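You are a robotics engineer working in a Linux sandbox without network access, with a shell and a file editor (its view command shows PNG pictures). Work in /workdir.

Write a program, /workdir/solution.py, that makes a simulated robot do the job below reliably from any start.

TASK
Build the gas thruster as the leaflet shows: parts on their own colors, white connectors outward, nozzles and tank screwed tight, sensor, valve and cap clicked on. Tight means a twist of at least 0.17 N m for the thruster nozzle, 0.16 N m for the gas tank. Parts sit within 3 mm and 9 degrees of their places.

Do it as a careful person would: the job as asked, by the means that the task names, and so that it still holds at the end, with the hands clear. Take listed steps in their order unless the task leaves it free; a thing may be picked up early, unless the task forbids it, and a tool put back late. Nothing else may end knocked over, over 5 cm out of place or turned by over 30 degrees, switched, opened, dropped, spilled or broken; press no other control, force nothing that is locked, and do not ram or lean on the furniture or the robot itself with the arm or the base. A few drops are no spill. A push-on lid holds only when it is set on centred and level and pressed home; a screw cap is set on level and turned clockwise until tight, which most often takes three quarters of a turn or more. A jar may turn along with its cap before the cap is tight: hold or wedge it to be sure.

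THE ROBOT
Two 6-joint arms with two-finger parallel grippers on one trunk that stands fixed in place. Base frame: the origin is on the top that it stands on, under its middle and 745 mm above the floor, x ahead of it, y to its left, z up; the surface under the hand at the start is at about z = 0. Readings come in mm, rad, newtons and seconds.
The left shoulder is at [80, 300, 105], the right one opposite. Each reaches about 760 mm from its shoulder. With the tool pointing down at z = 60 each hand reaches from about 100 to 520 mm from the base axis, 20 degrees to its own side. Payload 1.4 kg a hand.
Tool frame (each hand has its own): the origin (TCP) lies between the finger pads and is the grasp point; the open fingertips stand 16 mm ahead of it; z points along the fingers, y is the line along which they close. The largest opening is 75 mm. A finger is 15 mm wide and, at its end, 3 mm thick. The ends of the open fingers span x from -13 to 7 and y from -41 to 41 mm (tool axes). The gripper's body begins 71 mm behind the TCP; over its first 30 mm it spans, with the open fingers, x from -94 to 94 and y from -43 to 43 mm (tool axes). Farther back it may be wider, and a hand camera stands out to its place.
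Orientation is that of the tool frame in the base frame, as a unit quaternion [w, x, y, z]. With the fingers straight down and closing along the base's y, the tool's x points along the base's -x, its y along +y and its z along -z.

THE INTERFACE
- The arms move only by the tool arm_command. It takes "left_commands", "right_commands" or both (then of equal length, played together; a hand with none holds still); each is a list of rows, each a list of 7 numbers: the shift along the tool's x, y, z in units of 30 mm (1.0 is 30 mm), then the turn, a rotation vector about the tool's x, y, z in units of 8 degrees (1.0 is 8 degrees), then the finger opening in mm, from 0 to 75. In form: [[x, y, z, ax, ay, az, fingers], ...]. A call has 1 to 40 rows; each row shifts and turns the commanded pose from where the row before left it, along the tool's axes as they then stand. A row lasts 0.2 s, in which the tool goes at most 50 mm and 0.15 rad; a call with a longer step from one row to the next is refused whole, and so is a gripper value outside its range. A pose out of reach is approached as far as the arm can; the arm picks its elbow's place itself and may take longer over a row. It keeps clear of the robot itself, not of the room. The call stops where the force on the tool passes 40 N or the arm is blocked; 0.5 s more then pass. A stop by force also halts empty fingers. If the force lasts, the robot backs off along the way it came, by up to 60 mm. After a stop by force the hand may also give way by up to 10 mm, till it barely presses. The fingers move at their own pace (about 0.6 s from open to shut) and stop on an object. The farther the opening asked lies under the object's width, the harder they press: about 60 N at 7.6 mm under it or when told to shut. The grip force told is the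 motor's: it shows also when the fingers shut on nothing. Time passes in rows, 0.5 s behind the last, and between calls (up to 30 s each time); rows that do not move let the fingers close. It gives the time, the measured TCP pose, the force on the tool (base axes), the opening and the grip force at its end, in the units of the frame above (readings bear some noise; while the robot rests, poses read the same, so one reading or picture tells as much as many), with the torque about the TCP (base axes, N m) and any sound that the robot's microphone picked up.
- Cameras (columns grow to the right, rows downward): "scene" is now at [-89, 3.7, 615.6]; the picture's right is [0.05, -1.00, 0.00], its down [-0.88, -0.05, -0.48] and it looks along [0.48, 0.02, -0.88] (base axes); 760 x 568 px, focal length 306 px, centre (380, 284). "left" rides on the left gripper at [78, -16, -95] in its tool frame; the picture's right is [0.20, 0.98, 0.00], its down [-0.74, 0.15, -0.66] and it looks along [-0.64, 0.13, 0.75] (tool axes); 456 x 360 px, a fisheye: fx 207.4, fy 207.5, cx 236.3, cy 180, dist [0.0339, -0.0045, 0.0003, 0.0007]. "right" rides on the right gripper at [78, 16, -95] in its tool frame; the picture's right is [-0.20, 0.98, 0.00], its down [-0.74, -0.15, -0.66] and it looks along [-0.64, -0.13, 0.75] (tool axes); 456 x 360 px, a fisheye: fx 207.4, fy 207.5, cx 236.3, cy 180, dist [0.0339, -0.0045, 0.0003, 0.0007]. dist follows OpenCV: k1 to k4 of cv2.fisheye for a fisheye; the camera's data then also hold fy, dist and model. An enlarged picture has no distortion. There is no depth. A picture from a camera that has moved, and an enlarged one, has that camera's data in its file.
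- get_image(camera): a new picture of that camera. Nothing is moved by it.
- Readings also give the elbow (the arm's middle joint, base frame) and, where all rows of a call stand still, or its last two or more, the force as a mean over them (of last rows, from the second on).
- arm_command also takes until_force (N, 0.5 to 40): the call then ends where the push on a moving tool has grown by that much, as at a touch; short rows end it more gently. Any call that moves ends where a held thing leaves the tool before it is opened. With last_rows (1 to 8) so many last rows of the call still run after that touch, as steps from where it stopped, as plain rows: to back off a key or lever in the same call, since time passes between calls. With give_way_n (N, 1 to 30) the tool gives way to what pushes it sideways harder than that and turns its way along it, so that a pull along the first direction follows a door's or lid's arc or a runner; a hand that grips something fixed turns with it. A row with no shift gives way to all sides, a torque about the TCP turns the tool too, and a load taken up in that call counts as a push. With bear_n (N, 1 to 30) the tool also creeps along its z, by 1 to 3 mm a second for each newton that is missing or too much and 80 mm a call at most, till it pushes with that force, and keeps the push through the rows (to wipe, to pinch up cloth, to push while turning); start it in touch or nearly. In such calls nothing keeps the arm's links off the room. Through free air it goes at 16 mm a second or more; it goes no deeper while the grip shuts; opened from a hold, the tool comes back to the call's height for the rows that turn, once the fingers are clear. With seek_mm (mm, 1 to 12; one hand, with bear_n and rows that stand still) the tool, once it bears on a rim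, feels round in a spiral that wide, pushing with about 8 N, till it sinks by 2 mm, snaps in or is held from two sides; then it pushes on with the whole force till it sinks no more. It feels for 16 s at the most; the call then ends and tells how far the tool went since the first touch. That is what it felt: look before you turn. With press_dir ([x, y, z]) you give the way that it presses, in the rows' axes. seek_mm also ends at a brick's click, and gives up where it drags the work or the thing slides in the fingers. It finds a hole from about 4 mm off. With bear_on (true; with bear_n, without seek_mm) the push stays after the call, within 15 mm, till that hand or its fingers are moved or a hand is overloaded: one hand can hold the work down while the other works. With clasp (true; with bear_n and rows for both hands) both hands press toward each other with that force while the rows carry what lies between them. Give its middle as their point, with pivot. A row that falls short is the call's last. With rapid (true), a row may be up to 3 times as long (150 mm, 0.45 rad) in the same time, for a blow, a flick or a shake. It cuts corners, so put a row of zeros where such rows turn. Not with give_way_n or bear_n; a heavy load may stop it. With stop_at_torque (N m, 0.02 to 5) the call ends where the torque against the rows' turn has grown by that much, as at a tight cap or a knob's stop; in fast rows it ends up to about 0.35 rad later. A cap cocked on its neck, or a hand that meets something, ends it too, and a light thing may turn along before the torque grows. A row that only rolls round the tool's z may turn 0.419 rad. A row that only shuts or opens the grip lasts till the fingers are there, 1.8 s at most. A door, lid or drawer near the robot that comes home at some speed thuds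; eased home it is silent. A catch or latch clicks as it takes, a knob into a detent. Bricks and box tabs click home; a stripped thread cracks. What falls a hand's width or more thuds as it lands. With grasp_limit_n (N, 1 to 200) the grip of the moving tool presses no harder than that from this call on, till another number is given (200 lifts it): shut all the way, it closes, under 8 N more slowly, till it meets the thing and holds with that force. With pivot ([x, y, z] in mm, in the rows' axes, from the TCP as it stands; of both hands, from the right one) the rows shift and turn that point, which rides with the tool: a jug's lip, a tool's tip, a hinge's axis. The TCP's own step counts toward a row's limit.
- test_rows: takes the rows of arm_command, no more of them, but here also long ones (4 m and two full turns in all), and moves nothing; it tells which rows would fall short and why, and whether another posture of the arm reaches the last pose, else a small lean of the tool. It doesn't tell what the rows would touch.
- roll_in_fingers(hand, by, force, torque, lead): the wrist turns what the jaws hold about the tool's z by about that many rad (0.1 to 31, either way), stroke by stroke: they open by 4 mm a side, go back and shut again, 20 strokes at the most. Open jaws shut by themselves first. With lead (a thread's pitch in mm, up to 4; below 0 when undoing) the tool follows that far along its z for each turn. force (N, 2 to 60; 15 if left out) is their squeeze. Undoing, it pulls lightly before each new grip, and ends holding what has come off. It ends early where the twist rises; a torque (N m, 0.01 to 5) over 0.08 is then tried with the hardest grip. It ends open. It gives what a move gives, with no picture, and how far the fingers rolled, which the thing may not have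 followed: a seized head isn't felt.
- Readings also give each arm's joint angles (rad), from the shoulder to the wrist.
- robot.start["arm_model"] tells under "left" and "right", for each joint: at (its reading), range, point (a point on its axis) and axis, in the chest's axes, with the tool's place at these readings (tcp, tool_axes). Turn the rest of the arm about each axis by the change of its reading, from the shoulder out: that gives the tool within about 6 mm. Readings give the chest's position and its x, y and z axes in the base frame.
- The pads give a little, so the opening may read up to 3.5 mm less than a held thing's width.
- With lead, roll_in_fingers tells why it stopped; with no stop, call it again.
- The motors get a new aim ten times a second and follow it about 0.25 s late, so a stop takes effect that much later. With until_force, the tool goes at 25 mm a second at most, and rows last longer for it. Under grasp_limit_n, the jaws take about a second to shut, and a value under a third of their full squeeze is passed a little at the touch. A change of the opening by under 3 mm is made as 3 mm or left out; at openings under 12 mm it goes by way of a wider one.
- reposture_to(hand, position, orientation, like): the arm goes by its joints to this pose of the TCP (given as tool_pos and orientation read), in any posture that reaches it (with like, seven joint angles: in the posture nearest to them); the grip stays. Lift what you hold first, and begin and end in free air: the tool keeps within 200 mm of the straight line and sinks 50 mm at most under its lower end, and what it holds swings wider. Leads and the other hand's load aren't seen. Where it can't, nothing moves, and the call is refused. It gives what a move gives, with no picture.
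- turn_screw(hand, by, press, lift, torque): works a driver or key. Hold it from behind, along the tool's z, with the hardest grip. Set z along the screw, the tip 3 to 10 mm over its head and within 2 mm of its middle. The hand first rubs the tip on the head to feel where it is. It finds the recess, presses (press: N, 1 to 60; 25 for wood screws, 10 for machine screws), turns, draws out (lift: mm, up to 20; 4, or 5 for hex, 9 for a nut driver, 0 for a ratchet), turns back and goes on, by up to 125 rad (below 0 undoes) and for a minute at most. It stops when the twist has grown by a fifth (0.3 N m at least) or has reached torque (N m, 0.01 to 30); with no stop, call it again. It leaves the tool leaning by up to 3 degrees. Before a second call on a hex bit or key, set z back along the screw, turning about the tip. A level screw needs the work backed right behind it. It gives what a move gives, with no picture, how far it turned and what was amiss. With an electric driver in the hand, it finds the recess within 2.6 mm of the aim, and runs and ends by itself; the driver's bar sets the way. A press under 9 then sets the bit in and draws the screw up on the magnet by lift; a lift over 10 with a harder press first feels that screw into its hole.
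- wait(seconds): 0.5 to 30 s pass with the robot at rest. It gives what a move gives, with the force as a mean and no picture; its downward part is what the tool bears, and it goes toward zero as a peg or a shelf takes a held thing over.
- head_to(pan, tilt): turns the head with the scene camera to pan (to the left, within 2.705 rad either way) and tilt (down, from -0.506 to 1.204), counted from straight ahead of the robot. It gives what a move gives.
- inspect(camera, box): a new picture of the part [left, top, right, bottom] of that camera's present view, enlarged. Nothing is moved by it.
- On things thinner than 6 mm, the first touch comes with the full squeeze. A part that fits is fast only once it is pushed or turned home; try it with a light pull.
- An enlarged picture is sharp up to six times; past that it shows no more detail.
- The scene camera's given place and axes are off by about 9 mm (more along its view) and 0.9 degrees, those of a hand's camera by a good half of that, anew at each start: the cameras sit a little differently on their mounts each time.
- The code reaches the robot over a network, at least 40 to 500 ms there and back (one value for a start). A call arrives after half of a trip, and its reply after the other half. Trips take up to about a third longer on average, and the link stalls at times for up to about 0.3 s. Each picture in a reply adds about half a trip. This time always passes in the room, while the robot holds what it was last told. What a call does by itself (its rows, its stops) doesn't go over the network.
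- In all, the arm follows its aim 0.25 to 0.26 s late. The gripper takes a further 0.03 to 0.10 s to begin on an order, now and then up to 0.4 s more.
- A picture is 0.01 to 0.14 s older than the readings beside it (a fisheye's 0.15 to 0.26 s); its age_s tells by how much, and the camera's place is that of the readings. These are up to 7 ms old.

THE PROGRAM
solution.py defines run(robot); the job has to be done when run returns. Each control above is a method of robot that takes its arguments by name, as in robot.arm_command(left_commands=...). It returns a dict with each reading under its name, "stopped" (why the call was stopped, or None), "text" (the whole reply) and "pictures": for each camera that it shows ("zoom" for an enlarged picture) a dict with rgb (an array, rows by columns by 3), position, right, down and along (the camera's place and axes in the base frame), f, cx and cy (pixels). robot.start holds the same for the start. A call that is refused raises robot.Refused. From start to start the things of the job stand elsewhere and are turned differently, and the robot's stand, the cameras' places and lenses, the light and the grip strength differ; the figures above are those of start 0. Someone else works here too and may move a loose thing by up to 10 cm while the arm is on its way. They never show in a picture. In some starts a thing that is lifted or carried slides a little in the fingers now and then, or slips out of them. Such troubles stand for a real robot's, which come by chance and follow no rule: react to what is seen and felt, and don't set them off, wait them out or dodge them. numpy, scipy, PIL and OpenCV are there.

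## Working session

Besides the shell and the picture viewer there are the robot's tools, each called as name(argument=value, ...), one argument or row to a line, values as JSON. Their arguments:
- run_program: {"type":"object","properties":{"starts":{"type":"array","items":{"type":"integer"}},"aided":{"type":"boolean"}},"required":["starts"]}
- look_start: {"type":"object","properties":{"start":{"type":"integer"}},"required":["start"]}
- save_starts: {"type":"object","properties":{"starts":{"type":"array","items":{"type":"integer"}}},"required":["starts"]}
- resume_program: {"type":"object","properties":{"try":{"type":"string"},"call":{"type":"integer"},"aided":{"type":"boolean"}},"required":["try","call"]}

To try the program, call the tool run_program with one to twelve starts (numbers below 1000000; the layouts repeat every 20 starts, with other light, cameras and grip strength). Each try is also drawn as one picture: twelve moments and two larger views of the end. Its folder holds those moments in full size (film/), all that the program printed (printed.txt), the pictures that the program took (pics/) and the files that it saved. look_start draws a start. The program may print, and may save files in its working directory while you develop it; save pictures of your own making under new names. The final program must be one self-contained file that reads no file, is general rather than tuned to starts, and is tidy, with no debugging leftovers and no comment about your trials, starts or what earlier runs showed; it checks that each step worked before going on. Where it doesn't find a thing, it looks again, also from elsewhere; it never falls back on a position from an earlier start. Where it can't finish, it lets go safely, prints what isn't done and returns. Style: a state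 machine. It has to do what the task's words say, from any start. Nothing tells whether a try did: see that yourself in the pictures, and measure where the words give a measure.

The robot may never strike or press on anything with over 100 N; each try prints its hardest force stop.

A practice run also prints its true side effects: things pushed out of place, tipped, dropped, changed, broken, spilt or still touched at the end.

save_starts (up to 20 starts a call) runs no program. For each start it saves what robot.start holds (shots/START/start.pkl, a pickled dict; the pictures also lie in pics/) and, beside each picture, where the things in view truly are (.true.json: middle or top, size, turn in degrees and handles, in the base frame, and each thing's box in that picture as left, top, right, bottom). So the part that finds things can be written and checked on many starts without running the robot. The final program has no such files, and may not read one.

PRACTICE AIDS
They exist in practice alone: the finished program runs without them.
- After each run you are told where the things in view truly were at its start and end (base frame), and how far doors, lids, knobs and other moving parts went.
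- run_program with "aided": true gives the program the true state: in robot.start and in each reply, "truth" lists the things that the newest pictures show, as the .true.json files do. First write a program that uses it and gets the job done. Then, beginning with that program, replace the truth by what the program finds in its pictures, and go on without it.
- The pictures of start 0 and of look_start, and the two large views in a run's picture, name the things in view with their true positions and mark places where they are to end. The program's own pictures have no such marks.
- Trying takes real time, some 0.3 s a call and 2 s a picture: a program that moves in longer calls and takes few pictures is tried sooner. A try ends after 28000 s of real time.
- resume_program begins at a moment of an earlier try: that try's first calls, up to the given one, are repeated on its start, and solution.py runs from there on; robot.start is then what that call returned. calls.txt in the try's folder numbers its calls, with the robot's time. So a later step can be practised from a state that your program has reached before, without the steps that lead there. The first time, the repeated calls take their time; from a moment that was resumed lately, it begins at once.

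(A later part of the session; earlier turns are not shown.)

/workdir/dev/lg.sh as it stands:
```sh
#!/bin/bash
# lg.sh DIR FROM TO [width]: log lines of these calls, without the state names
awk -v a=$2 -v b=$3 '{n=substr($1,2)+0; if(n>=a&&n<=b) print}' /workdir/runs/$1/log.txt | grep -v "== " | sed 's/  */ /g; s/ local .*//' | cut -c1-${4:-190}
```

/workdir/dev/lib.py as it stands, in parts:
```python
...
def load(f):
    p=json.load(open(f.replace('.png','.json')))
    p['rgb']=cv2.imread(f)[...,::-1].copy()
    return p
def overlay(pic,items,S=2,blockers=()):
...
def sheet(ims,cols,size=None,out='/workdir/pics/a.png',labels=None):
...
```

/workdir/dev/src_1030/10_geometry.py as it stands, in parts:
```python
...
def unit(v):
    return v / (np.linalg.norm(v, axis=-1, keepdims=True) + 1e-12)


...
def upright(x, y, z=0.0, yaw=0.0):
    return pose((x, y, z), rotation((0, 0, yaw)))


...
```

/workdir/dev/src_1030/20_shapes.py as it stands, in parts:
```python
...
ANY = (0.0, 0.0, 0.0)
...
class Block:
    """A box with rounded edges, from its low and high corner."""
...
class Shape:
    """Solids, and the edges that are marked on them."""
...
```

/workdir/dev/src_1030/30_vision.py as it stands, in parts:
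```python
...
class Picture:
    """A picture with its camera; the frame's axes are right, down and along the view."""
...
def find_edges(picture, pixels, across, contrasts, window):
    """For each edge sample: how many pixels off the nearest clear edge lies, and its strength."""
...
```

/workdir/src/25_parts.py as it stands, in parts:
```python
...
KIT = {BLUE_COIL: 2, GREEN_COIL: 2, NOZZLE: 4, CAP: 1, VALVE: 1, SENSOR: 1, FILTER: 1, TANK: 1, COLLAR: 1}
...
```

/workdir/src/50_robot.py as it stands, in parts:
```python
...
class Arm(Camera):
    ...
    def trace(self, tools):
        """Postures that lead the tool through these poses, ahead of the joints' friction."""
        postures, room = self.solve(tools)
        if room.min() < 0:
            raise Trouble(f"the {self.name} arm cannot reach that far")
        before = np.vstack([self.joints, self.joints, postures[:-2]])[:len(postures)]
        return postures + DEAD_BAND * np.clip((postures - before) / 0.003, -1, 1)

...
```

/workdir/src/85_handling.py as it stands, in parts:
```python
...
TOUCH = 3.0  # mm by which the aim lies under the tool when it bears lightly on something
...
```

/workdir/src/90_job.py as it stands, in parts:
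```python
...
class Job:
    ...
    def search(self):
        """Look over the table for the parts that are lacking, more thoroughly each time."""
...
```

```bash
cd /workdir; cat src/25_parts.py; cat dev/trace.py dev/d5.py dev/lib.py
```

```text
# ---------------------------------------------------------------- the kit

PLATE_TOP = 14.0
STEMS = {"blue": [(-62, -44), (-62, 44)], "green": [(62, -44), (62, 44)]}
STUDS = {"valve": (0, 50), "sensor": (-19, -50), "cap": (19, -50)}


def manifold_shape():
    """The manifold, with its origin in the middle of its underside."""
    top = PLATE_TOP
    solids = [Block((-80, -65, 0), (80, 65, top)), Lathe([(12, top, None), (12, top + 14, None)])]
    marks = [ring((0, 0, top + 14), 6.4, DARK)]
    for colour, contrast in (("blue", BLUE), ("green", GREEN)):
        for x, y in STEMS[colour]:
            out = np.sign(x)
            solids.append(Lathe([(4.2, top, None), (4.2, top + 33, None)], (x, y)))
            fence = sorted((45.5 * out, 49.3 * out))
            solids.append(Block((fence[0], y - 12, top), (fence[1], y + 12, top + 6)))
            marks.append(stroke((x + 12 * out, y - 11, top), (x + 12 * out, y + 11, top),
                                (out, 0, 0), contrast))
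            marks += [stroke((x - 9 * out, y + 12 * side, top), (x + 11 * out, y + 12 * side, top),
                             (0, side, 0), contrast) for side in (-1, 1)]
    for name, contrast in (("valve", DARK), ("sensor", YELLOW), ("cap", RED)):
        solids.append(Lathe([(4.6, top, None), (4.6, top + 10, None)], STUDS[name]))
        marks.append(ring((*STUDS[name], top), 12, contrast))
    marks += [ring((x, 0, top + 1.3), 1.35, DARK) for x in (-70, -45, 45, 70)]
    for side in (-1, 1):
        marks.append(stroke((-77, 64.6 * side, top), (77, 64.6 * side, top), (0, side, 0), BRIGHT, 5))
        marks.append(stroke((79.6 * side, -62, top), (79.6 * side, 62, top), (side, 0, 0), BRIGHT, 5))
    return Shape(solids, marks)


def coil_shape(colour):
    """A coil, with its connector toward +x."""
    return Shape([Block((-12, -12, 0), (12, 12, 24), colour, ANY), Block((11, -7, 3), (21, 7, 16), BRIGHT)],
                 [ring((0, 0, z), 4.7, DARK) for z in (0, 24)])


def plug_shape(foot, body, shoulder, top, joint=None):
    """A part that clicks on: a foot, a coloured body and a chamfer up to the top (radius, z)."""
    marks = [ring((0, 0, 0), 8.95, foot), ring((0, 0, 0), 4.8, DARK), ring((0, 0, top[1]), top[0], ANY),
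             ring((0, 0, 11), 8.95, joint, -UP) if joint else ring((0, 0, shoulder), 8.95, ANY)]
    return Shape([Lathe([(8.95, 0, foot), (8.95, 11, body), (8.95, shoulder, body), (*top, None)])], marks)


def nozzle_shape():
    return Shape([Lathe([(11.8, 0, BRASS), (11.8, 12, None), (6, 12.01, ANY), (12, 34, None)])],
                 [ring((0, 0, 0), 11.8, BRASS), ring((0, 0, 12), 11.8, ANY),
                  ring((0, 0, 34), 12, ANY), ring((0, 0, 34), 10.3, DARK)])


def filter_shape():
    return Shape([Lathe([(5, 0, None), (6, 1, ANY), (6, 35, None), (5, 36, None)])],
                 [ring((0, 0, 1), 6, ANY), ring((0, 0, 35), 6, ANY)])


def tank_shape():
    dome = [(24 * math.cos(a), 78 + 20 * math.sin(a), ANY) for a in np.radians(range(0, 90, 11))]
    return Shape([Lathe([(18.3, 0, BRASS), (18.3, 18, None), (28, 18.01, None), (28, 22, None),
                         (24, 22.01, ANY), *dome])],
                 [ring((0, 0, 0), 18.3, BRASS), ring((0, 0, 18), 28, ANY), ring((0, 0, 22), 28, ANY),
                  ring((0, 0, 62.2), 24.1, GREEN, -UP), ring((0, 0, 72), 24.1, GREEN, UP)])


def collar_shape():
    return Shape([Lathe([(27.9, 0, ORANGE), (27.9, 28, None)])],
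                 [ring((0, 0, 0), 27.9, ORANGE), ring((0, 0, 28), 27.9, ANY), ring((0, 0, 28), 24.4, ANY)])


SHEET = pose(matrix=rotation((0, math.radians(27), 0)))  # the leaflet's page leans back along x


def leaflet_shape():
    """The leaflet's stand, with its origin in the middle of the page's lower edge."""
    top = carry(SHEET, (0, 0, 297))
    marks = [stroke((0, -208, 0), (0, 208, 0), (-1, 0, 0), BRIGHT, 6)]
    marks += [stroke((0, y, 0), top + (0, y, 0), (0, y, 0), ANY, 9) for y in (-210, 210)]
    return Shape([Hull([corner + (0, y, 0) for corner in (0 * top, top, (193, 0, 0) + 0 * top) for y in (-210, 210)])],
                 marks)


@dataclass(frozen=True)
class Tint:
    """A range of hues in degrees, and the least saturation that counts."""
    hue: float
    width: float
    saturation: float


BLUE_TINT, GREEN_TINT, RED_TINT = Tint(217, 16, 0.3), Tint(137, 28, 0.25), Tint(0, 11, 0.4)
YELLOW_TINT, BRASS_TINT = Tint(50, 14, 0.33), Tint(41, 12, 0.28)
ORANGE_TINT, BRONZE_TINT = Tint(20, 9, 0.4), Tint(28, 14, 0.15)


def band(radius, low, high):
    return np.vstack([ring((0, 0, z), radius, ANY, step=radius / 3)[:, :3] for z in np.linspace(low, high, 3)])


@dataclass(eq=False)
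class Kind:
    name: str
    shape: Shape
    width: float  # between the fingers
    height: float
    tint: Tint = None
    patch: np.ndarray = None  # points of the surface that have the tint
    levels: tuple = ()  # heights at which it may be gripped; the first suits fitting it
    bulks: list = None
    round: bool = True

    def __post_init__(self):
        self.bulks = self.bulks or [column(self.width / 2, 0, self.height)]
        self.size = max(self.width, self.height)


def coil_kind(name, colour, tint):
    faces = [np.roll(point, axis) for point in itertools.product((-12, 12), (-9, 9), (-9, 9)) for axis in range(3)]
    return Kind(name, coil_shape(colour), 24, 24, tint, faces + 12 * UP, (14, 20),
                [box((-12, -12, 0), (12, 12, 24)), box((12, -7, 3), (21, 7, 16))], round=False)


MANIFOLD = Kind("manifold", manifold_shape(), 160, 47, round=False, bulks=[
    box((-80, -65, 0), (80, 65, PLATE_TOP)), column(12, 0, 28),
    *[box((x - 2, y - 12, 0), (x + 2, y + 12, 20)) for x in (-47.4, 47.4) for y in (-44, 44)],
    *[column(4.5, 0, 47, place) for places in STEMS.values() for place in places],
    *[column(4.5, 0, 24, place) for place in STUDS.values()]])
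BLUE_COIL, GREEN_COIL = coil_kind("blue coil", BLUE, BLUE_TINT), coil_kind("green coil", GREEN, GREEN_TINT)
NOZZLE = Kind("nozzle", nozzle_shape(), 24, 34, BRASS_TINT, band(11.8, 2, 10), (15, 30))
CAP = Kind("cap", plug_shape(RED, RED, 18, (8, 19)), 18, 19, RED_TINT, band(9, 3, 16), (15,))
VALVE = Kind("valve", plug_shape(BRASS, DARK, 24, (6, 28), (-0.8, -0.5, 0.3)), 18, 28,
             BRASS_TINT, band(9, 3, 8), (16, 22))
SENSOR = Kind("sensor", plug_shape(ANY, YELLOW, 30, (7, 33), YELLOW), 18, 33,
              YELLOW_TINT, band(9, 14, 28), (18, 27))
FILTER = Kind("filter", filter_shape(), 12, 36, BRONZE_TINT, band(6, 4, 32), (30,))
TANK = Kind("tank", tank_shape(), 48, 98, GREEN_TINT, band(24, 65, 70), (58,),
            [column(24, 0, 98), column(28, 0, 22)])
COLLAR = Kind("collar", collar_shape(), 56, 28, ORANGE_TINT, band(28, 4, 24), (20, 25))
KIT = {BLUE_COIL: 2, GREEN_COIL: 2, NOZZLE: 4, CAP: 1, VALVE: 1, SENSOR: 1, FILTER: 1, TANK: 1, COLLAR: 1}

LEAFLET = Kind("leaflet", leaflet_shape(), 420, 265, round=False, bulks=[
    box((-10, -220, -60), (175, 220, 308)).at(SHEET), box((200, -900, 0), (600, 900, 900))])  # and the wall behind
PRINT = [(-182, 197, 275, 291), (-143, -58, 8, 77), (75, 135, 22, 62),
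         *[(y - 28, y + 28, 199, 229) for y in (153, 53, -48, -150)],
         *[(y - 26, y + 26, 110, 140) for y in (153, 53, -48)]]  # the page's dark patches: y from, to, z from, to


def resting_poses(kind):
    """How a part may rest on the table: upright, on a side, or upside down if that differs."""
    turns = [(0, 0, 0), (0, -math.radians(94 if kind is TANK else 90), 0)]
    turns += [] if kind.round else [(math.pi / 2, 0, 0), (-math.pi / 2, 0, 0)]
    turns += [] if kind in (FILTER, TANK, COLLAR) else [(math.pi, 0, 0)]
    poses = [pose(matrix=rotation(turn)) @ pose(-kind.height / 2 * UP) for turn in turns]
    return [shifted(frame, (kind.height if abs(frame[2, 2]) > 0.7 else kind.width + 4 * (kind is TANK)) / 2 * UP)
            for frame in poses]


@dataclass(eq=False)
class Seat:
    """A part's place on the manifold. Heights are those of its foot over that place."""
    kind: Kind
    home: np.ndarray
    entry: float  # from where it is lowered
    guide: float  # where it meets its stem, stud or bore
    loose: float = 0.0  # where it rests until it is clicked or screwed on
    pitch: float = 0.0
    lean: float = 12.0  # degrees by which the hand may well be tilted there


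def leaflet_steps():
    """The seats in the leaflet's order; within a step the order is free."""
    stems = [(kind, x, y) for kind, colour in ((BLUE_COIL, "blue"), (GREEN_COIL, "green")) for x, y in STEMS[colour]]
    return [[Seat(kind, upright(x, y, PLATE_TOP, 0 if x > 0 else math.pi), 42, 33) for kind, x, y in stems],
            [Seat(NOZZLE, upright(x, y, PLATE_TOP + 24), 20, 9, loose=4, pitch=1.0) for _, x, y in stems],
            [Seat(kind, upright(*STUDS[kind.name], PLATE_TOP), 20, 10, loose=2, lean=5)
             for kind in (CAP, VALVE, SENSOR)],
            [Seat(FILTER, upright(0, 0, PLATE_TOP), 24, 14)],
            [Seat(TANK, upright(0, 0, PLATE_TOP), 45, 14, loose=6, pitch=1.5)],
            [Seat(COLLAR, upright(0, 0, PLATE_TOP + 22), 86, 58)]]


# ---------------------------------------------------------------- the hand

PADS, TIPS = 6.0, 13.0  # how far ahead of the TCP a part is held in a deep and in a shallow grasp
FINGER = [(16, -4, 2.5), (-8, -27, 7), (-52, -70, 25), (-62, -95, 26)]  # z, back edge's x, thickness
FINGER_FRONT = 7.0
FINGER_SHAPES = {side: Shape([Hull([(x, side * y, z) for z, back, thickness in pair
                                    for x in (back, FINGER_FRONT) for y in (0, thickness)])
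                              for pair in zip(FINGER, FINGER[1:])]) for side in (-1, 1)}
BODY_SHAPE = Shape([Block((-95, -48, -130), (7, 48, -62))])


def hand_balls(opening, camera):
    """Balls (x, y, z, radius) that fill the hand, in the tool's frame."""
    levels, backs, thicknesses = np.array(FINGER[::-1]).T
    balls, z = [], 14.0
    while z > -64:
        radius, back = max(2, np.interp(z, levels, thicknesses) / 2), np.interp(z, levels, backs)
        count = 2 + int((FINGER_FRONT - back - 2 * radius) / max(6, 1.4 * radius))
        balls += [(x, side * (opening / 2 + radius), z, radius) for side in (-1, 1)
                  for x in np.linspace(FINGER_FRONT - radius, back + radius, count)]
        z -= max(4, 0.9 * radius)
    balls += [(x, y, -80, 18) for x in (-78, -55, -32, -9) for y in (-30, 0, 30)]
    balls += [(x, y, -68, 5) for x in (-91, 3) for y in (-43, 0, 43)]
    balls += [(-44, 0, -115, 36), (-44, 0, -150, 36)]
    centre = carry(camera, (0, 0, -13))
    balls += [(*(part * centre + (1 - part) * np.array([-20, 0, -120])), 12) for part in (0.25, 0.5, 0.75)]
    return np.array(balls + [(*centre, 21)])


def part_balls(kind):
    """Small balls over a part's flank and ends, in its own frame."""
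    radius = (kind.bulks[-1].radius or 14) - 2
    return np.array([(*(radius * heading(angle) + z * UP), 2) for angle in np.arange(8) * math.tau / 8
                     for z in (2, kind.height / 2, kind.height - 2)])



# ======== dev tracing
import pickle, json, time as _time
np.set_printoptions(precision=2,suppress=True,linewidth=170)
_LOG=open('log.txt','w'); _N=[0]; _T=[0]; _RIG=[None]; _DEPTH=[0]; _QUIET=[0]
def say(*a):
    r=_RIG[0]; print('[%d %.0fs]'%(_N[0],r.readings['time_s'] if r else 0)+' '*_DEPTH[0],*a,file=_LOG,flush=True)
_call=Rig.call
def _traced(self,name,**k):
    _RIG[0]=self; _N[0]+=1
    r=_call(self,name,**k)
    if 'truth' in r:
        self.truth=r['truth']
        if r.get('pictures'): json.dump(r['truth'],open('t_%04d.json'%_N[0],'w'))
    extra={a:b for a,b in r.items() if not a.startswith(('left','right','chest','head','stopped in')) and 'of its own' not in a and a not in('pictures','truth','text','time_s','stopped')}
    extra.pop('taken',0); extra.pop('stops so far',0)
    if r.get('stopped') or extra:
        say('   *',name,{a:b for a,b in k.items() if not a.endswith('commands')},str(r.get('stopped'))[:150],extra)
    rows=k.get('left_commands') or k.get('right_commands') or []
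    if name=='arm_command' and not r.get('stopped') and ('short' in r['text'] or 'of its own' in r['text'] or r['time_s']-_T[0]<0.2*len(rows)): say('   ~',len(rows),'rows %.1fs'%(r['time_s']-_T[0]),[l[:300] for l in r['text'].split('\n') if not l.startswith(('left_','right_','chest','head','time_s'))],np.array(r[list(k)[0][:-9]+'_joint angles']))
    _T[0]=r.get('time_s',_T[0])
    self.last=r
    return r
Rig.call=_traced
def _overlay(pic,shape,frame,blockers,tag):
    im=np.clip(pic.rgb,0,255).astype(np.uint8).copy()
    P,N,C,u,st=pic.trace(shape,frame,blockers)
    if len(u):
        off,s=find_edges(pic,u,unit(st),C,3)
        for a,o,k in zip(u,off,s): cv2.circle(im,tuple(np.int32(a)),1,(255,0,255) if abs(o)<1.2 and k>.015 else (0,255,255),-1)
    cv2.putText(im,tag,(3,14),0,.5,(255,255,0),1)
    cv2.imwrite('o_%04d.jpg'%_N[0],im[...,::-1])
_fit=fit
def fit(pics,shape,frame,dev,blockers=(),*a,**k):
    f=_fit(pics,shape,frame,dev,blockers,*a,**k)
    if getattr(fit,'n',-1)!=_N[0] or f.support*min(f.count,60)>fit.last.support*min(fit.last.count,60):
        if not _QUIET[0]: _overlay(pics,shape,f.frame,blockers,'%d s%.2f n%d'%(_N[0],f.support,f.count))
        fit.last=f; fit.n=_N[0]
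    return f
def tw(t): return np.r_[t[:3],np.degrees(t[3:])]
def _sn(): return 's%.2f n%d'%(fit.last.support,fit.last.count) if hasattr(fit,'last') else ''
def _wrap(name,after=None,before=None):
    f=globals()[name]
    def g(*a,**k):
        b=before(*a,**k) if before else None
        _DEPTH[0]+=1
        try: r=f(*a,**k)
        except Trouble as e: _DEPTH[0]-=1; say(name,'FAILED:',e,_sn() if 'check' in name else ''); raise
        _DEPTH[0]-=1
        if after: say(name,*after(r,b,*a,**k))
        return r
    globals()[name]=g
def hs(h): return f'{h.arm.name[0]} TOUCH {(h.tool@pose((0,0,16)))[:3,3]} z{h.tool[:3,2]} y{h.tool[:3,1]} at{h.place[:2,3].round()}' if isinstance(h.grasp,Touch) else f'{h.arm.name[0]} tilt{h.grasp.tilt} lev{h.grasp.level} spin{h.grasp.spin}'+(' across' if h.grasp.across else '')+(' slant' if h.grasp.slant else '')+(' tips' if h.grasp.depth!=PADS else '')+(f' stroke{np.degrees(h.stroke):.0f}' if h.stroke else '')+f' at{h.place[:2,3].round()} c{h.cost:.1f}'
def _FT(arm): return 'F',np.array(arm.reading('wrist_force')),'Tz',arm.reading('wrist_torque')[2]
_wrap('check',lambda r,b,world,arm,thing,*a,**k:(arm.name[0],thing.kind.name,_sn(),'moved',tw(difference(thing.frame,b))[[0,1,5]],'local',tw(difference(r,thing.frame))),lambda world,arm,thing,*a,**k:thing.frame)
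_wrap('check_load',lambda r,b,world,arm:(arm.load.kind.name,'' if r else 'FAILED',_sn(),'gap',arm.reading('finger_gap'),'change',tw(difference(arm.grip,b))),lambda world,arm:arm.grip)
_wrap('check_seat',lambda r,b,*a:(_sn(),r is not None and tw(difference(r,a[3].home))))
_wrap('close_on',lambda r,b,arm,part,grasp:('gap',arm.reading('finger_gap'),'grip vs plan',tw(difference(arm.grip,inverse(grasp.frame)))[:3]))
_wrap('sink',lambda r,b,arm,target,bottom,*a,**k:('to',bottom,a,k,'calls',_N[0]-b,'foot',foot_offset(arm,target),'lead',arm.lead[:3],*_FT(arm)),lambda *a,**k:_N[0])
_wrap('wiggle',lambda r,b,arm,target,reach:(reach,'foot',foot_offset(arm,target),'lead',arm.lead[:3]))
_wrap('comes_off',lambda r,b,arm:(r,(arm.tool-b)[:3,3]),lambda arm:arm.tool)
_wrap('click',lambda r,b,arm,n:('calls',_N[0]-b),lambda arm,n:_N[0])
_adv=Stroke.advance
def _advance(self,step,**k):
    b=self.arm.tool; s=self.swept; r=_adv(self,step,**k)
    say('  turn %.0f/%.0f total %.0f'%(np.degrees(self.swept-s),np.degrees(step),np.degrees(self.part.screwed)),'moved',(self.arm.tool-b)[:3,3],'lag %.1f'%np.degrees(self.arm.lead[5]),*_FT(self.arm)); return r
Stroke.advance=_advance
for _n in ('plan_leg','plan_regrip'): _wrap(_n,lambda r,b,*a:('%.1fs'%(_time.process_time()-b),r.part.kind.name,hs(r.take),'->',hs(r.leave),'SEAT' if r.leave.seat else 'STOP'),lambda *a:_time.process_time())
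_ease=Arm.ease_to
def _ease_to(self,aim,rest=0):
    b=self.tool; r=_ease(self,aim,rest)
    if rest: say('  ease moved',tw(difference(self.tool,b)),'lead',self.lead[:3],*_FT(self))
    return r
Arm.ease_to=_ease_to
_take_aim=Arm.take_aim
def _take_aim_(self):
    b=self.tool; _take_aim(self); d=tw(difference(self.tool,b))
    if np.abs(d[:3]).max()>2.5: say('  take_aim moved',d,*_FT(self))
Arm.take_aim=_take_aim_
def _state(n):
    f=getattr(Job,n)
    def g(self):
        say('==',n.upper())
        try: return f(self)
        except Exception as e:
            import traceback; say('TROUBLE',e,'' if isinstance(e,Trouble) else 'BUG '+traceback.format_exc()); raise
    g.__name__=n; setattr(Job,n,g)
for _n,_f in list(vars(Job).items()):
    if callable(_f) and _n not in('run','__init__') and _f.__code__.co_argcount==1 and _f.__code__.co_name==_n: _state(_n)

_examine=examine
def examine(world,picture):
    before=list(world.parts); _QUIET[0]=1; _examine(world,picture); _QUIET[0]=0
    new=[p for p in world.parts if p not in before]
    if new:
        say('  found',picture.camera.name,*['%s(%.0f,%.0f)%s m%.2f'%(p.kind.name,*p.centre[:2],'' if p.frame[2,2]>.7 else ' UPSIDE' if p.frame[2,2]<-.7 else ' LYING',p.merit) for p in new],*['-'+p.kind.name for p in before if p not in world.parts])
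_wrap('find_manifold',lambda r,b,world:(r,_sn(),r and (world.manifold.centre,np.degrees(yaw_of(world.manifold.frame)).round())))
_wrap('find_leaflet',lambda r,b,world:(r,))
_apart=tell_apart
def tell_apart(picture,kind,found,*a,**k):
    q=_QUIET[0]; _QUIET[0]=1; r=_apart(picture,kind,found,*a,**k); _QUIET[0]=q
    if r[0] is not None and not q: say('  lookalike',tw(difference(r[0],np.eye(4)))[3:],'e%.0f -> %.0f'%(found.evidence,r[1].evidence))
    return r
_settle=Arm.settle
def _settle_(self,target,*a,**k):
    _settle(self,target,*a,**k)
    if self.distance(target)>2.5: say('  unsettled',tw(difference(self.tool,target)),'lead',tw(self.lead),'q',self.joints,*_FT(self),self.rig.last['text'][:200].replace('\n',' '))
Arm.settle=_settle_
_plan_path=plan_path
def plan_path(world,arm,goal):
    path=_plan_path(world,arm,goal); plan_path.last=path
    return path
_go=go
def go(world,arm,posture):
    b=arm.joints; known=arm.aim_known
    try: _go(world,arm,posture)
    finally:
        e=difference(arm.tool,arm.forward(posture)[0])
        if np.linalg.norm(e[:3])>7 and arm.tool[2,3]<170:
            say('  go off',tw(e),'dq',arm.joints-posture,'known',known,'rows',len(plan_path.last),*_FT(arm))
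            if np.linalg.norm(e[:3])>15:
                for q in [b,*plan_path.last]: say('     ',arm.forward(q)[0][:3,3].round(),q)
class _Stop(Exception): pass
_fetch0=Job.fetch
def _fetch(self):
    w,arm=self.world,self.arm
    if not hasattr(self,'_done'):
        self._done=1
        out=np.sign(arm.chain.foot[1])*arm.chain.axes[0,2]
        for n,q in enumerate([[-1.7*out,-0.72,2.0,0.9,1.57,0],[-1.7*out,-0.9,2.0,0.4,1.57,0],[-0.9*out,-0.1,1.5,0.2,1.57+0.9*out,0],[-0.9*out,-0.1,1.5,0.2,1.57-0.9*out,0]]):
            try: go(w,arm,np.array(q))
            except Trouble as e: print(e); continue
            d=w.rig.call("get_image",camera=arm.name)["pictures"][arm.name]; p=arm.develop(d)
            pickle.dump((d,p.frame),open(f'pole{n}.pkl','wb'))
        return self.take_stock
    return _fetch0(self)
if POLE_: Job.fetch=_fetch
_tick=Job.tick_off
def _tick_off(self):
    r=_tick(self)
    if self.steps[0][0].kind is NOZZLE: raise _Stop
    return r
Job.tick_off=_tick_off
_fit2=fit
def fit(pic,shape,frame,dev,blockers=(),*a,**k):
    f=_fit2(pic,shape,frame,dev,blockers,*a,**k)
    fit.last=_fit2.__globals__['fit'].last if False else getattr(fit,'last',f)
    return f
del fit; fit=_fit2
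_PIC=[None]
_dev=Camera.develop
def _develop(self,d): p=_dev(self,d); p.raw=d; _PIC[0]=p; return p
Camera.develop=_develop
def _dump(tag,kind,frame,blockers):
    if kind in (BLUE_COIL,GREEN_COIL):
        p=_PIC[0]; P=_P(open(f'c_{_N[0]:04d}_{tag}.pkl','wb'),4)
        P.dump(dict(raw=p.raw,view=p.frame,kind=kind.name,frame=frame,blockers=blockers,camera=p.camera.name))
class _P(pickle.Pickler):
    def persistent_id(self,o): return o.__name__ if isinstance(o,type) and o.__module__==Shape.__module__ else None
_sight=sight
def sight(world,picture,thing,*a,**k):
    r=_sight(world,picture,thing,*a,**k)
    if r: _dump('sight',thing.kind,r.frame,world.blockers_of(picture.camera,thing))
    return r
_cl=check_load
def check_load(world,arm):
    r=_cl(world,arm)
    _dump('load',arm.load.kind,arm.grip,[(s,inverse(arm.tool)@f) for s,f in world.blockers_of(arm,arm.load)])
    return r
_cs=check_seat
def check_seat(world,arm,part,seat):
    r=_cs(world,arm,part,seat)
    _dump('seat',part.kind,fit.last.frame,world.blockers_of(arm,part))
    return r
def run(robot):
    try: Job(robot).run()
    except _Stop: pass
import glob,sys,json,pickle,os
for _f in sorted(glob.glob('/workdir/src/*.py')): exec(compile(open(_f).read(),_f,'exec'))
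np.set_printoptions(precision=2,suppress=True,linewidth=170)
def load(f):
    p=json.load(open(f.replace('.png','.json')))
    p['rgb']=cv2.imread(f)[...,::-1].copy()
    return p
def overlay(pic,items,S=2,blockers=()):
    im=cv2.resize(np.clip(pic.rgb,0,255).astype(np.uint8),None,fx=S,fy=S,interpolation=cv2.INTER_CUBIC)
    for shape,frame in items:
        P,N,C,u,st=pic.trace(shape,frame,blockers)
        if len(u)==0: continue
        off,s=find_edges(pic,u,unit(st),C,3)
        for a,o,k in zip(u,off,s):
            cv2.circle(im,tuple(np.int32(a*S)),1,(255,0,255) if abs(o)<1.2 and k>.015 else (0,255,255),-1)
    return im
def sheet(ims,cols,size=None,out='/workdir/pics/a.png',labels=None):
    size=size or max(ims[0].shape[:2]); rows=(len(ims)+cols-1)//cols
    h=max(int(im.shape[0]*size/max(im.shape[:2])) for im in ims)
    W=np.zeros((rows*h,cols*size,3),np.uint8)
    for k,im in enumerate(ims):
        s=size/max(im.shape[:2]); im=cv2.resize(im,(int(im.shape[1]*s),int(im.shape[0]*s)),interpolation=cv2.INTER_AREA)
        if labels: cv2.putText(im,str(labels[k]),(3,14),0,.5,(255,255,0),1)
        W[(k//cols)*h:,(k%cols)*size:][:im.shape[0],:im.shape[1]]=im
    cv2.imwrite(out,W[...,::-1])
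```

```bash
cd /workdir; dev/lg.sh runs/037_start141 118 148 260 | head -70; ls runs/036_start*/c_*.pkl | wc -l
```

```text
165awk: fatal: cannot open file `/workdir/runs/runs/037_start141/log.txt' for reading: No such file or directory
```

```bash
cd /workdir; cat src/40_kinematics.py | sed -n 1,75p; sed -n 1,199p src/20_shapes.py | grep -n "def \|class \|ANY\|BRIGHT" 
```

```text
# ---------------------------------------------------------------- kinematics

JOINTS = [0, 1, 3, 4, 5, 6]  # the readings that belong to real joints
STRAIGHT_ELBOW = 0.3
MASSES = np.array([1.4, 1.45, 0.4, 0.9])  # kg: upper arm, forearm, wrist, hand
MASS_PLACES = np.array([[0, 0.5, 0.5, 0, 0, 0, 0], [0, 0, 0.35, 0.65, 0, 0, 0],
                        [0, 0, 0, 0, 1, 0, 0], [0, 0, 0, 0, 0, 0.7, 0.3]])  # from the joints and the TCP


class Chain:
    """An arm's joints as the robot's model gives them; all methods take stacks of postures."""

    def __init__(self, start, hand):
        model = start["arm_model"][hand]
        chest = pose(start["chest position"], np.array(start["chest axes"]).T)
        self.zero, self.range = np.array(model["at"])[JOINTS], np.array(model["range"])[JOINTS]
        self.range[2, 0] = STRAIGHT_ELBOW
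        self.points = carry(chest, model["point"])[JOINTS]
        self.axes = unit(np.array(model["axis"])[JOINTS] @ chest[:3, :3].T)
        self.tool = chest @ pose(model["tcp"], Rotation.from_matrix(
            np.array(model["tool_axes"]).T).as_matrix())
        self.foot = self.points[0] * (1, 1, 0)
        self.screws = np.zeros((6, 4, 4))
        self.screws[:, :3, :3] = np.cross(np.eye(3), self.axes[:, None])
        self.screws[:, :3, 3] = np.cross(self.points, self.axes)

    def forward(self, joints):
        """The tool's pose, and each joint's point and axis."""
        turns = (joints - self.zero)[..., None, None]
        steps = np.eye(4) + np.sin(turns) * self.screws + (1 - np.cos(turns)) * (self.screws @ self.screws)
        for index in range(1, 6):
            steps[..., index, :, :] = steps[..., index - 1, :, :] @ steps[..., index, :, :]
        points = (steps[..., :3, :3] @ self.points[..., None])[..., 0] + steps[..., :3, 3]
        axes = (steps[..., :3, :3] @ self.axes[..., None])[..., 0]
        return steps[..., 5, :, :] @ self.tool, points, axes

    def solve(self, targets, seed=None):
        """Joints for tool poses, and by how much each misses its pose."""
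        wrists = (targets @ inverse(self.tool) @ [*self.points[5], 1])[:, :3] - self.foot
        joints = np.tile([0.0, 0.6, 1.4, 0.9, math.pi / 2, 0.0] if seed is None else seed, (len(targets), 1))
        joints[:, 0] = np.arctan2(wrists[:, 1], wrists[:, 0]) * self.axes[0, 2]
        live, miss = np.arange(len(targets)), np.zeros(len(targets))
        for _ in range(20):
            tools, points, axes = self.forward(joints[live])
            turn = rotation_vector(targets[live, :3, :3] @ tools[:, :3, :3].transpose(0, 2, 1))
            error = np.hstack([targets[live, :3, 3] - tools[:, :3, 3], 200 * turn])
            gains = np.concatenate([np.cross(axes, tools[:, None, :3, 3] - points), 200 * axes], 2)
            step = np.linalg.solve(gains @ gains.transpose(0, 2, 1) + 30 * np.eye(6),
                                   gains @ error[..., None])[..., 0]
            joints[live] += step / np.maximum(1, np.abs(step).max(1, keepdims=True) / 0.5)
            joints[:, 2], joints[:, 5] = np.maximum(joints[:, 2], STRAIGHT_ELBOW), wrap(joints[:, 5])
            miss[live] = np.linalg.norm(error, axis=1)
            live = live[miss[live] > 0.05]
            if len(live) == 0:
                break
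        return joints, miss

    def room(self, joints):
        """How many rad the joint is from its limit that is nearest to one."""
        return np.minimum(joints - self.range[:, 0], self.range[:, 1] - joints).min(-1)

    def loads(self, joints):
        """The torque of the arm's own weight about each joint, in N m."""
        tool, points, axes = self.forward(joints)
        centres = MASS_PLACES @ np.concatenate([points, tool[..., None, :3, 3]], -2)
        moments = np.cross(centres[..., None, :, :] - points[..., None, :], -9.81e-3 * MASSES[:, None] * UP)
        return np.einsum("jm,...jmk,...jk->...j", np.arange(6)[:, None] <= [1, 2, 3, 5], moments, axes)


class Belief:
    """A Kalman filter over named groups of unknowns."""

    def __init__(self):
        self.slots, self.mean, self.covariance = {}, np.zeros(0), np.zeros((0, 0))

4:ANY = (0.0, 0.0, 0.0)
6:BRIGHT = (0.4, 0.4, 0.4)
15:def edge_rows(points, tangents, outward, contrast):
21:def ring(centre, radius, contrast, outward=None, step=1.6):
28:def stroke(start, end, outward, contrast, step=1.6):
35:class Lathe:
38:    def __init__(self, profile, centre=(0, 0)):
46:    def hides(self, eye, points, margin):
53:    def outline(self, eye):
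71:class Block:
74:    def __init__(self, low, high, contrast=None, crease=None, rounding=0.7):
78:    def hides(self, eye, points, margin):
85:    def outline(self, eye):
106:class Hull:
109:    def __init__(self, corners):
112:    def hides(self, eye, points, margin):
119:    def outline(self, eye):
123:class Balls:
126:    def __init__(self, balls):
129:    def hides(self, eye, points, margin):
134:class Shape:
137:    def __init__(self, solids, marks=()):
140:    def hides(self, frame, eye, points, margin):
145:    def edges(self, frame, eye, blockers=()):
158:class Group:
161:    def __init__(self, members):
164:    def edges(self, frame, eye, blockers=()):
172:class Bulk:
178:    def at(self, frame):
181:    def distance(self, points):
186:def corner_distance(first, second):
191:def box(low, high):
196:def column(radius, low, high, centre=(0, 0)):
```

```bash
cd /workdir; dev/lg.sh 037_start141 118 148 260 | head -70; sed -n 1,20p src/20_shapes.py; sed -n 71,105p src/20_shapes.py; sed -n 134,170p src/20_shapes.py
```

```text
[120 165s] check r blue coil s0.94 n116 moved [-0.42 -0.04 -0.06]
[124 171s] close_on gap 23.2 grip vs plan [-0.15 -0. 0.15]
[127 174s] check_load blue coil s0.83 n80 gap 23.2 change [ 0.63 -0.12 -0.21 0.33 0.59 -0. ]
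[129 182s] check_load blue coil s0.74 n71 gap 23.2 change [-0.33 -0.27 0.64 0.31 0.18 0.33]
[130 182s] check r manifold s0.94 n507 moved [0.6 0.95 0.15]
[137 190s] sink to -7.0 () {'first': 8} calls 2 foot [ 0.69 0.96 32. ] lead [ -0.22 0.45 -12.58] F [ 2.8 -1.7 8.1] Tz -0.02
[138 192s] ~ 24 rows 2.7s ['right hand out of reach, approached as far as the arm can: row 10 (row 10: joint 6 at its end (1 is at the shoulder); short by 5.0 mm and 0.0 rad)', "right joints allow a turn about the tool's z of: [0.0, -4.189]"] [-0.27 0.19 0. 1.
[138 192s] wiggle 7.0 foot [ 2.95 -1.21 32.5 ] lead [-3.05 1.45 -3.49]
[139 195s] ~ 24 rows 2.3s ['right hand out of reach, approached as far as the arm can: row 8 (row 8: joint 6 at its end (1 is at the shoulder); short by 5.0 mm and 0.035 rad)', "right joints allow a turn about the tool's z of: [0.0, -4.189]"] [-0.28 0.2 0. 1.8
[139 195s] wiggle 8.0 foot [ 3.47 -7.73 32.3 ] lead [-3.36 7.82 -2.81]
[140 197s] ~ 24 rows 2.3s ['right hand out of reach, approached as far as the arm can: row 8 (row 8: joint 6 at its end (1 is at the shoulder); short by 7.0 mm and 0.052 rad)', "right joints allow a turn about the tool's z of: [0.0, -4.189]"] [-0.29 0.21 0. 1.
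[140 197s] wiggle 9.0 foot [ 6.54 -14.73 27.98] lead [-6.36 14.82 1.35]
[141 199s] sink to -7.0 () {} calls 1 foot [ 0.32 0.52 23.28] lead [-6.69 14.28 -4.93] F [ 1.7 -1.6 3.4] Tz -0.03
[142 201s] ~ 24 rows 2.5s ['right hand out of reach, approached as far as the arm can: row 9 (row 9: joint 6 at its end (1 is at the shoulder); short by 5.0 mm and 0.035 rad)', "right joints allow a turn about the tool's z of: [0.0, -4.189]"] [-0.34 0.25 0. 1.
[142 201s] wiggle 7.0 foot [ 2.45 -16.68 18.69] lead [-2.37 16.98 1.55]
[145 205s] sink to -7.0 () {} calls 3 foot [ 2.63 -1.31 -0.77] lead [-4.91 18.52 -6.24] F [ 1.9 -0.3 4.5] Tz 0.0
[148 210s] TROUBLE BUG Traceback (most recent call last):
# ---------------------------------------------------------------- shapes
# An edge has a contrast: the direction in RGB in which its inner side stands out.

ANY = (0.0, 0.0, 0.0)
DARK = (-0.4, -0.4, -0.4)
BRIGHT = (0.4, 0.4, 0.4)
BLUE = (-1.0, 0.0, 1.0)
GREEN = (-1.0, 1.4, -0.4)
RED = (1.0, -0.7, -0.3)
YELLOW = (0.6, 0.4, -1.0)
ORANGE = (1.0, -0.2, -0.8)
BRASS = (0.7, 0.3, -1.0)


def edge_rows(points, tangents, outward, contrast):
    """Edge samples as rows of point, tangent, outward direction and contrast."""
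    columns = np.broadcast_arrays(points, tangents, outward, np.array(contrast, float))
    return np.hstack(columns).astype(float)


class Block:
    """A box with rounded edges, from its low and high corner."""

    def __init__(self, low, high, contrast=None, crease=None, rounding=0.7):
        self.low, self.high = np.array(low, float), np.array(high, float)
        self.contrast, self.crease, self.rounding = contrast, crease, rounding

    def hides(self, eye, points, margin):
        margin = margin - self.rounding / 2
        sight = eye - points + 1e-9
        first, second = (self.low - margin - points) / sight, (self.high + margin - points) / sight
        enter, leave = np.minimum(first, second).max(1), np.maximum(first, second).min(1)
        return (enter < leave) & (leave > 0) & (enter < 1)

    def outline(self, eye):
        rows, axes = [], np.eye(3)
        if self.contrast is None:
            return rows
        middle, half = (self.low + self.high) / 2, (self.high - self.low) / 2 - self.rounding
        for along, sign_a, sign_b in itertools.product(range(3), (-1, 1), (-1, 1)):
            faces = sign_a * axes[along - 1], sign_b * axes[along - 2]
            centre = middle + (faces[0] + faces[1]) * half
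            seen = [face @ unit(eye - centre) > 0.02 for face in faces]
            if not any(seen) or (all(seen) and self.crease is None):
                continue
            out = unit(faces[0] + faces[1])
            if not all(seen):
                normal = unit(np.cross(axes[along], eye - centre))
                out = normal * np.sign(normal @ out)
            centre, span = centre + self.rounding * out, (half[along] - 0.5) * axes[along]
            rows.append(stroke(centre - span, centre + span, faces[0] if all(seen) else out,
                               self.crease if all(seen) else self.contrast))
        return rows


class Shape:
    """Solids, and the edges that are marked on them."""

    def __init__(self, solids, marks=()):
        self.solids, self.marks = solids, list(marks)

    def hides(self, frame, eye, points, margin):
        local = inverse(frame)
        eye, points = carry(local, eye), carry(local, points)
        return np.any([solid.hides(eye, points, margin) for solid in self.solids], 0)

    def edges(self, frame, eye, blockers=()):
        """Points, normals across the line of sight and contrasts of the edges in view."""
        local_eye = carry(inverse(frame), eye)
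        rows = np.vstack(self.marks + [r for solid in self.solids for r in solid.outline(local_eye)])
        points, turn = carry(frame, rows[:, :3]), frame[:3, :3].T
        normals = unit(np.cross(rows[:, 3:6] @ turn, points - eye))
        normals *= np.sign(np.sum(normals * (rows[:, 6:9] @ turn), 1) + 1e-9)[:, None]
        hidden = self.hides(frame, eye, points, -0.3)
        for shape, place in blockers:
            hidden |= shape.hides(place, eye, points, 1.0)
        return points[~hidden], normals[~hidden], rows[~hidden, 9:]


class Group:
    """Shapes that are seen as one, each with its place in the group."""

    def __init__(self, members):
        self.members = members

    def edges(self, frame, eye, blockers=()):
        placed = [(shape, frame @ place) for shape, place in self.members]
        edges = [shape.edges(place, eye, [*blockers, *placed[:index], *placed[index + 1:]])
                 for index, (shape, place) in enumerate(placed)]
        return [np.vstack(arrays) for arrays in zip(*edges)]
```

```bash
cd /workdir; python3 - <<'E'
import glob,re,numpy as np,collections
rows=collections.defaultdict(list); w=[]
for f in sorted(glob.glob('runs/03[3-6]_start*/log.txt')):
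    kind=None
    for l in open(f):
        m=re.search(r'plan_(leg|regrip) \S+ (.*?) [lr] (tilt|TOUCH)',l)
        if m: kind=m.group(2)
        m=re.search(r'check_seat s([\d.]+) n(\d+) (.*)',l)
        if m: rows[kind].append((float(m.group(1)),int(m.group(2)),f[5:17],l.split(']')[0],m.group(3)[:50]))
        m=re.search(r'wiggle ([\d.]+) foot \[(.*?)\]',l)
        if m:
            v=np.array(m.group(2).split(),float); w.append((round(float(np.hypot(*v[:2])),1),kind,f[5:17],l.split(']')[0],v[2]))
for k,v in rows.items():
    a=np.array([x[:2] for x in v]); print(k,len(v),'support pct',np.percentile(a[:,0],[0,5,25,50]).round(2),'count',np.percentile(a[:,1],[0,5,25,50]))
    for x in sorted(v)[:3]: print('    ',x)
print(len(w)); print(sorted(w)[-12:])
E
```

```text
blue coil 64 support pct [0.14 0.66 0.79 0.84] count [14.   63.15 75.   80.  ]
     (0.14, 14, '036_start141', '[144 204s', 'False')
     (0.47, 24, '036_start141', '[147 212s', '[ 0.05  0.01  1.98 -0.06  0.17  0.09]')
     (0.63, 71, '033_start104', '[190 286s', '[-1.22 -0.08  0.73 -0.38  0.54 -0.29]')
green coil 65 support pct [0.57 0.68 0.8  0.86] count [64.  68.2 77.  84. ]
     (0.57, 68, '033_start100', '[212 384s', '[ 0.06 -0.02 -0.31 -1.09 -0.88  0.1 ]')
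     (0.61, 69, '034_start123', '[302 363s', '[ 0.48  0.39 -0.82  0.38  0.05  0.19]')
     (0.63, 72, '036_start123', '[314 385s', '[-0.11  0.42 -0.71  0.21  0.61  0.13]')
nozzle 92 support pct [0.68 0.74 0.78 0.8 ] count [116.   118.55 125.   129.  ]
     (0.68, 124, '033_start102', '[553 879s', '[ 0.21 -0.34 -0.26  0.2  -0.09 -0.  ]')
     (0.72, 131, '033_start117', '[738 1185s', '[-0.11 -0.05 -0.01 -0.16  0.06  0.  ]')
     (0.73, 118, '034_start133', '[797 1526s', '[-0.28  0.02 -0.56 -0.4   0.02  0.  ]')
valve 23 support pct [0.68 0.73 0.75 0.8 ] count [45.  49.1 52.  55. ]
     (0.68, 45, '034_start125', '[738 1439s', '[ 0.03 -0.03 -0.75 -0.23  0.2  -0.  ]')
     (0.73, 49, '033_start106', '[894 1361s', '[ 0.04 -0.19 -0.87 -0.42 -0.29  0.  ]')
     (0.73, 50, '034_start138', '[744 1254s', '[ 0.95  0.52 -0.67 -0.17 -0.21  0.  ]')
sensor 25 support pct [0.37 0.58 0.8  0.87] count [17.  35.4 66.  68. ]
     (0.37, 34, '033_start101', '[651 1350s', 'False')
     (0.55, 17, '033_start101', '[648 1345s', 'False')
     (0.71, 56, '034_start123', '[912 1516s', '[-0.06  0.23 -0.08  0.34  0.05 -0.  ]')
cap 25 support pct [0.   0.64 0.74 0.79] count [ 0.  43.6 51.  64. ]
     (0.0, 0, '034_start139', '[823 1483s', 'False')
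     (0.64, 54, '034_start131', '[659 1179s', '[-0.16  0.04  0.04 -0.05 -0.3  -0.  ]')
     (0.65, 51, '034_start130', '[866 1351s', '[ 0.16  0.13  0.02 -0.41 -0.17 -0.  ]')
filter 24 support pct [0.78 0.78 0.83 0.86] count [38.   38.   39.75 41.5 ]
     (0.78, 38, '034_start125', '[763 1479s', '[-0.66  0.15 -1.16 -0.06 -0.27  0.  ]')
     (0.78, 38, '034_start129', '[703 1280s', '[ 0.51 -0.17 -0.72 -0.12  0.07 -0.  ]')
     (0.81, 39, '033_start113', '[904 1485s', '[ 0.02  0.06 -1.34 -0.76  0.09  0.  ]')
tank 23 support pct [0.69 0.71 0.76 0.81] count [197.  199.1 219.  230. ]
     (0.69, 197, '034_start130', '[1059 1664s', '[-0.05  0.24  0.5   0.15  0.18  0.  ]')
     (0.71, 198, '033_start115', '[732 1356s', '[ 0.02 -0.22 -0.09 -0.47 -0.19  0.  ]')
     (0.72, 215, '034_start126', '[1169 2004s', '[ 0.1   0.11  0.04  0.2  -0.27  0.  ]')
collar 27 support pct [0.48 0.52 0.8  0.9 ] count [ 45.   78.1 106.5 131. ]
     (0.48, 91, '034_start138', '[1108 1868s', '[ 0.56 -0.36  6.15  0.5   2.86  0.  ]')
     (0.5, 73, '033_start113', '[1153 1926s', '[-0.6  -0.84 -0.79 -3.54  1.9   0.01]')
     (0.57, 106, '034_start138', '[1113 1874s', '[ 0.73 -0.61  6.07  0.19  1.64  0.  ]')
223
[(2.2, 'collar', '034_start126', '[1196 2058s', np.float64(0.3)), (2.8, 'blue coil', '034_start139', '[150 245s', np.float64(28.12)), (3.1, 'nozzle', '033_start106', '[430 547s', np.float64(3.0)), (3.1, 'nozzle', '034_start123', '[669 1029s', np.float64(4.55)), (3.6, 'green coil', '034_start134', '[182 266s', np.float64(32.03)), (3.8, 'green coil', '034_start133', '[313 560s', np.float64(24.88)), (4.8, 'blue coil', '036_start141', '[133 188s', np.float64(32.27)), (4.9, 'nozzle', '033_start104', '[212 325s', np.float64(3.21)), (5.2, 'nozzle', '034_start138', '[308 499s', np.float64(4.61)), (8.9, 'blue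 coil', '036_start141', '[134 190s', np.float64(32.12)), (14.2, 'blue coil', '036_start141', '[135 193s', np.float64(31.95)), (17.4, 'blue coil', '036_start141', '[136 195s', np.float64(26.26))]
```

```bash
cd /workdir; cat > dev/cn.py <<'E'
exec(open('/workdir/dev/lib.py').read())
class U(pickle.Unpickler):
    def persistent_load(s,n): return globals()[n]
KINDS={k.name:k for k in KIT}
def data():
    for f in sorted(glob.glob('/workdir/runs/036_start*/c_*.pkl')):
        d=U(open(f,'rb')).load()
        p=Picture(d['raw']); p.frame=d['view']
        yield f[len('/workdir/runs/036_start'):-4],p,KINDS[d['kind']],d['frame'],d['blockers'],d['camera']
CONN=Shape([Block((-12,-12,0),(12,12,24)),Block((11,-7,3),(21,7,16),ANY,ANY)])
def score(p,frame,blockers):
    P,N,C,u,st=p.trace(CONN,frame,blockers)
    if len(u)==0: return 0,0
    off,s=find_edges(p,u,unit(st),C,4)
    tol=np.maximum(1.2,0.45*np.linalg.norm(st,axis=1))
    ok=np.clip((s-0.008)/0.025,0,1)*(np.abs(off)<tol)
    return ok.sum(),len(u)
if __name__=='__main__':
    for name,p,kind,frame,blockers,cam in data():
        sc=[score(p,frame@upright(0,0,0,q*math.pi/2),blockers) for q in range(4)]
        v=np.array([a-0.35*b for a,b in sc])
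        m=v[0]-v[1:].max()
        if m<8: print(name,cam,' '.join('%2d/%2d'%s for s in sc),'margin %.1f'%m,'up %.1f'%frame[2,2])
E
python3 dev/cn.py
```

```text
123/c_0233_load right  3/10  0/18  0/43  0/ 9 margin 2.8 up -1.0
123/c_0251_seat right 12/14 13/25  2/41  0/24 margin 3.6 up 1.0
123/c_0462_load right  0/ 0  0/16  0/40  0/10 margin 3.5 up -1.0
125/c_0189_load left 10/14  0/11  0/24  0/ 7 margin 7.9 up -0.8
125/c_0210_load right  5/ 8  0/18  7/44  0/16 margin 7.9 up -1.0
129/c_0248_load right  5/11  0/44  0/ 7  0/ 0 margin 1.6 up 0.2
130/c_0090_load left  7/10  0/ 9  7/44  0/16 margin 7.0 up -1.0
130/c_0092_load left  7/10  0/13 11/44  0/19 margin 6.9 up -1.0
130/c_0339_sight left  0/ 0 23/25  0/44  0/25 margin -15.1 up 1.0
133/c_0105_sight right 14/15  2/38  0/38  6/15 margin 7.1 up 1.0
133/c_0180_load right  6/13  3/44  0/13  7/ 7 margin -2.5 up -1.0
133/c_0238_load right  0/ 0  0/18  0/44  0/16 margin 5.6 up -1.0
133/c_0240_load right  0/ 0 10/18  1/44  1/16 margin -4.1 up -0.9
133/c_0270_load right 14/18  1/51 10/21  0/ 0 margin 5.2 up -0.7
133/c_0272_load right 14/18  7/51  0/21  0/ 0 margin 7.7 up -0.7
141/c_0098_load right  6/ 8  0/19  5/44  0/14 margin 7.8 up -1.0
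141/c_0100_load right  7/ 8  0/19 13/43  0/14 margin 5.6 up -1.0
141/c_0144_seat right  0/11 11/38  9/35  0/20 margin -2.2 up 1.0
141/c_0147_seat right  0/ 4  3/24  0/15  0/24 margin 3.1 up 1.0
141/c_0201_load right  9/15  0/38  0/15  0/ 0 margin 3.8 up -1.0
141/c_0203_load right 11/15  5/40  0/15  0/ 0 margin 6.3 up -1.0
144/c_0099_load right  0/ 7  0/18  1/44  0/14 margin 2.5 up -1.0
144/c_0101_load right  0/ 0  0/18  0/44  0/13 margin 4.5 up -1.0
144/c_0118_seat right  6/ 6 12/25  0/40  1/24 margin -0.2 up 1.0
144/c_0153_seat right 11/17  0/22 11/40  0/24 margin 7.9 up 1.0
152/c_0083_load left  0/ 0  0/13  0/44  0/18 margin 4.5 up -1.0
152/c_0085_load left  0/ 0  0/13  6/44  0/18 margin 3.9 up -1.0
152/c_0170_load right  7/ 9  0/18  0/44  0/ 9 margin 7.6 up -1.0
152/c_0172_load right  7/ 9  5/19  3/44  2/11 margin 5.6 up -1.0
152/c_0188_seat right 11/17 13/23  4/40  0/24 margin 0.2 up 1.0
152/c_0248_seat left 10/11  4/25 10/40 17/25 margin -2.1 up 1.0
```

```bash
cd /workdir; cat > /tmp/a.py <<'E'
exec(open('/workdir/dev/cn.py').read().split("if __name__")[0])
want=['123/c_0251_seat','130/c_0339_sight','133/c_0105_sight','133/c_0180_load','133/c_0240_load','141/c_0147_seat','144/c_0118_seat','144/c_0153_seat','152/c_0188_seat','152/c_0248_seat']
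ims=[];lab=[]
for name,p,kind,frame,blockers,cam in data():
    if name in want:
        ims.append(overlay(p,[(kind.shape,frame)],1,blockers)); lab.append(name)
for n in (89,104,106,121):
    f=glob.glob('/workdir/runs/034_start129/o_%04d.jpg'%n)
    if f: ims.append(cv2.imread(f[0])[...,::-1].copy()); lab.append('')
sheet(ims,5,300,labels=lab)
E
python3 /tmp/a.py; ls runs/034_start129/pics | head -5; dev/lg.sh 034_start129 80 122 200 | head -30
```

```text
000_left.json
000_left.png
000_right.json
000_right.png
000_scene.json
[80 125s] sink to -7.0 () {} calls 3 foot [ 0.65 -0.61 -0.98] lead [-0.55 -0.98 -6.02] F [0.7 0. 3.7] Tz -0.02
[84 130s] check r manifold s0.90 n376 moved [-0.32 -0.51 -0.03]
[85 130s] check_seat s0.81 n86 [-0.44 -0.21 -0.4 -0.46 1.42 -0.05]
[86 134s] plan_leg 0.6s green coil r tilt0 lev20 spin0 at[ 473. -411.] c1.6 -> r tilt0 lev20 spin0 at[ 392. -225.] c2.4 SEAT
[89 139s] check r green coil s0.80 n124 moved [-0.64 -0.78 0.16]
[100 152s] unsettled [ 0.81 -0.81 2.34 -0.45 -0.44 -0.05] lead [ -7.15 4.48 -16.93 1.91 2.7 -0.17] q [-0.2 0.79 1.1 1.19 1.54 -0.67] F [-1.3 0. 4.3] Tz 0.03 time_s: 151.5 left_tool_pos: [166.9, 375.8,
[101 153s] close_on gap 23.5 grip vs plan [1.14 0. 4.18]
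[104 156s] check_load green coil s0.71 n72 gap 23.5 change [-1.26 1.47 1.27 -4.69 -0.97 0.49]
[106 161s] check_load green coil s0.70 n70 gap 23.5 change [-0.12 -0.01 0.75 -0.78 1.27 -1.1 ]
[107 161s] check r manifold s0.93 n409 moved [0.08 1.04 0.11]
[116 174s] sink to -7.0 () {'first': 8} calls 4 foot [0.07 0.42 1.14] lead [-1.63 0.66 -3.1 ] F [ 1. -0.8 0.1] Tz 0.01
[120 178s] check r manifold s0.85 n439 moved [ 0.35 -0.32 0.02]
[121 178s] check_seat s0.81 n78 [ 0.4 -0.36 -1.74 0.76 0.97 0.88]
[122 183s] plan_leg 0.6s green coil r tilt0 lev20 spin180 at[ 301. -270.] c1.2 -> r tilt0 lev20 spin180 at[ 451. -158.] c3.1 SEAT
```

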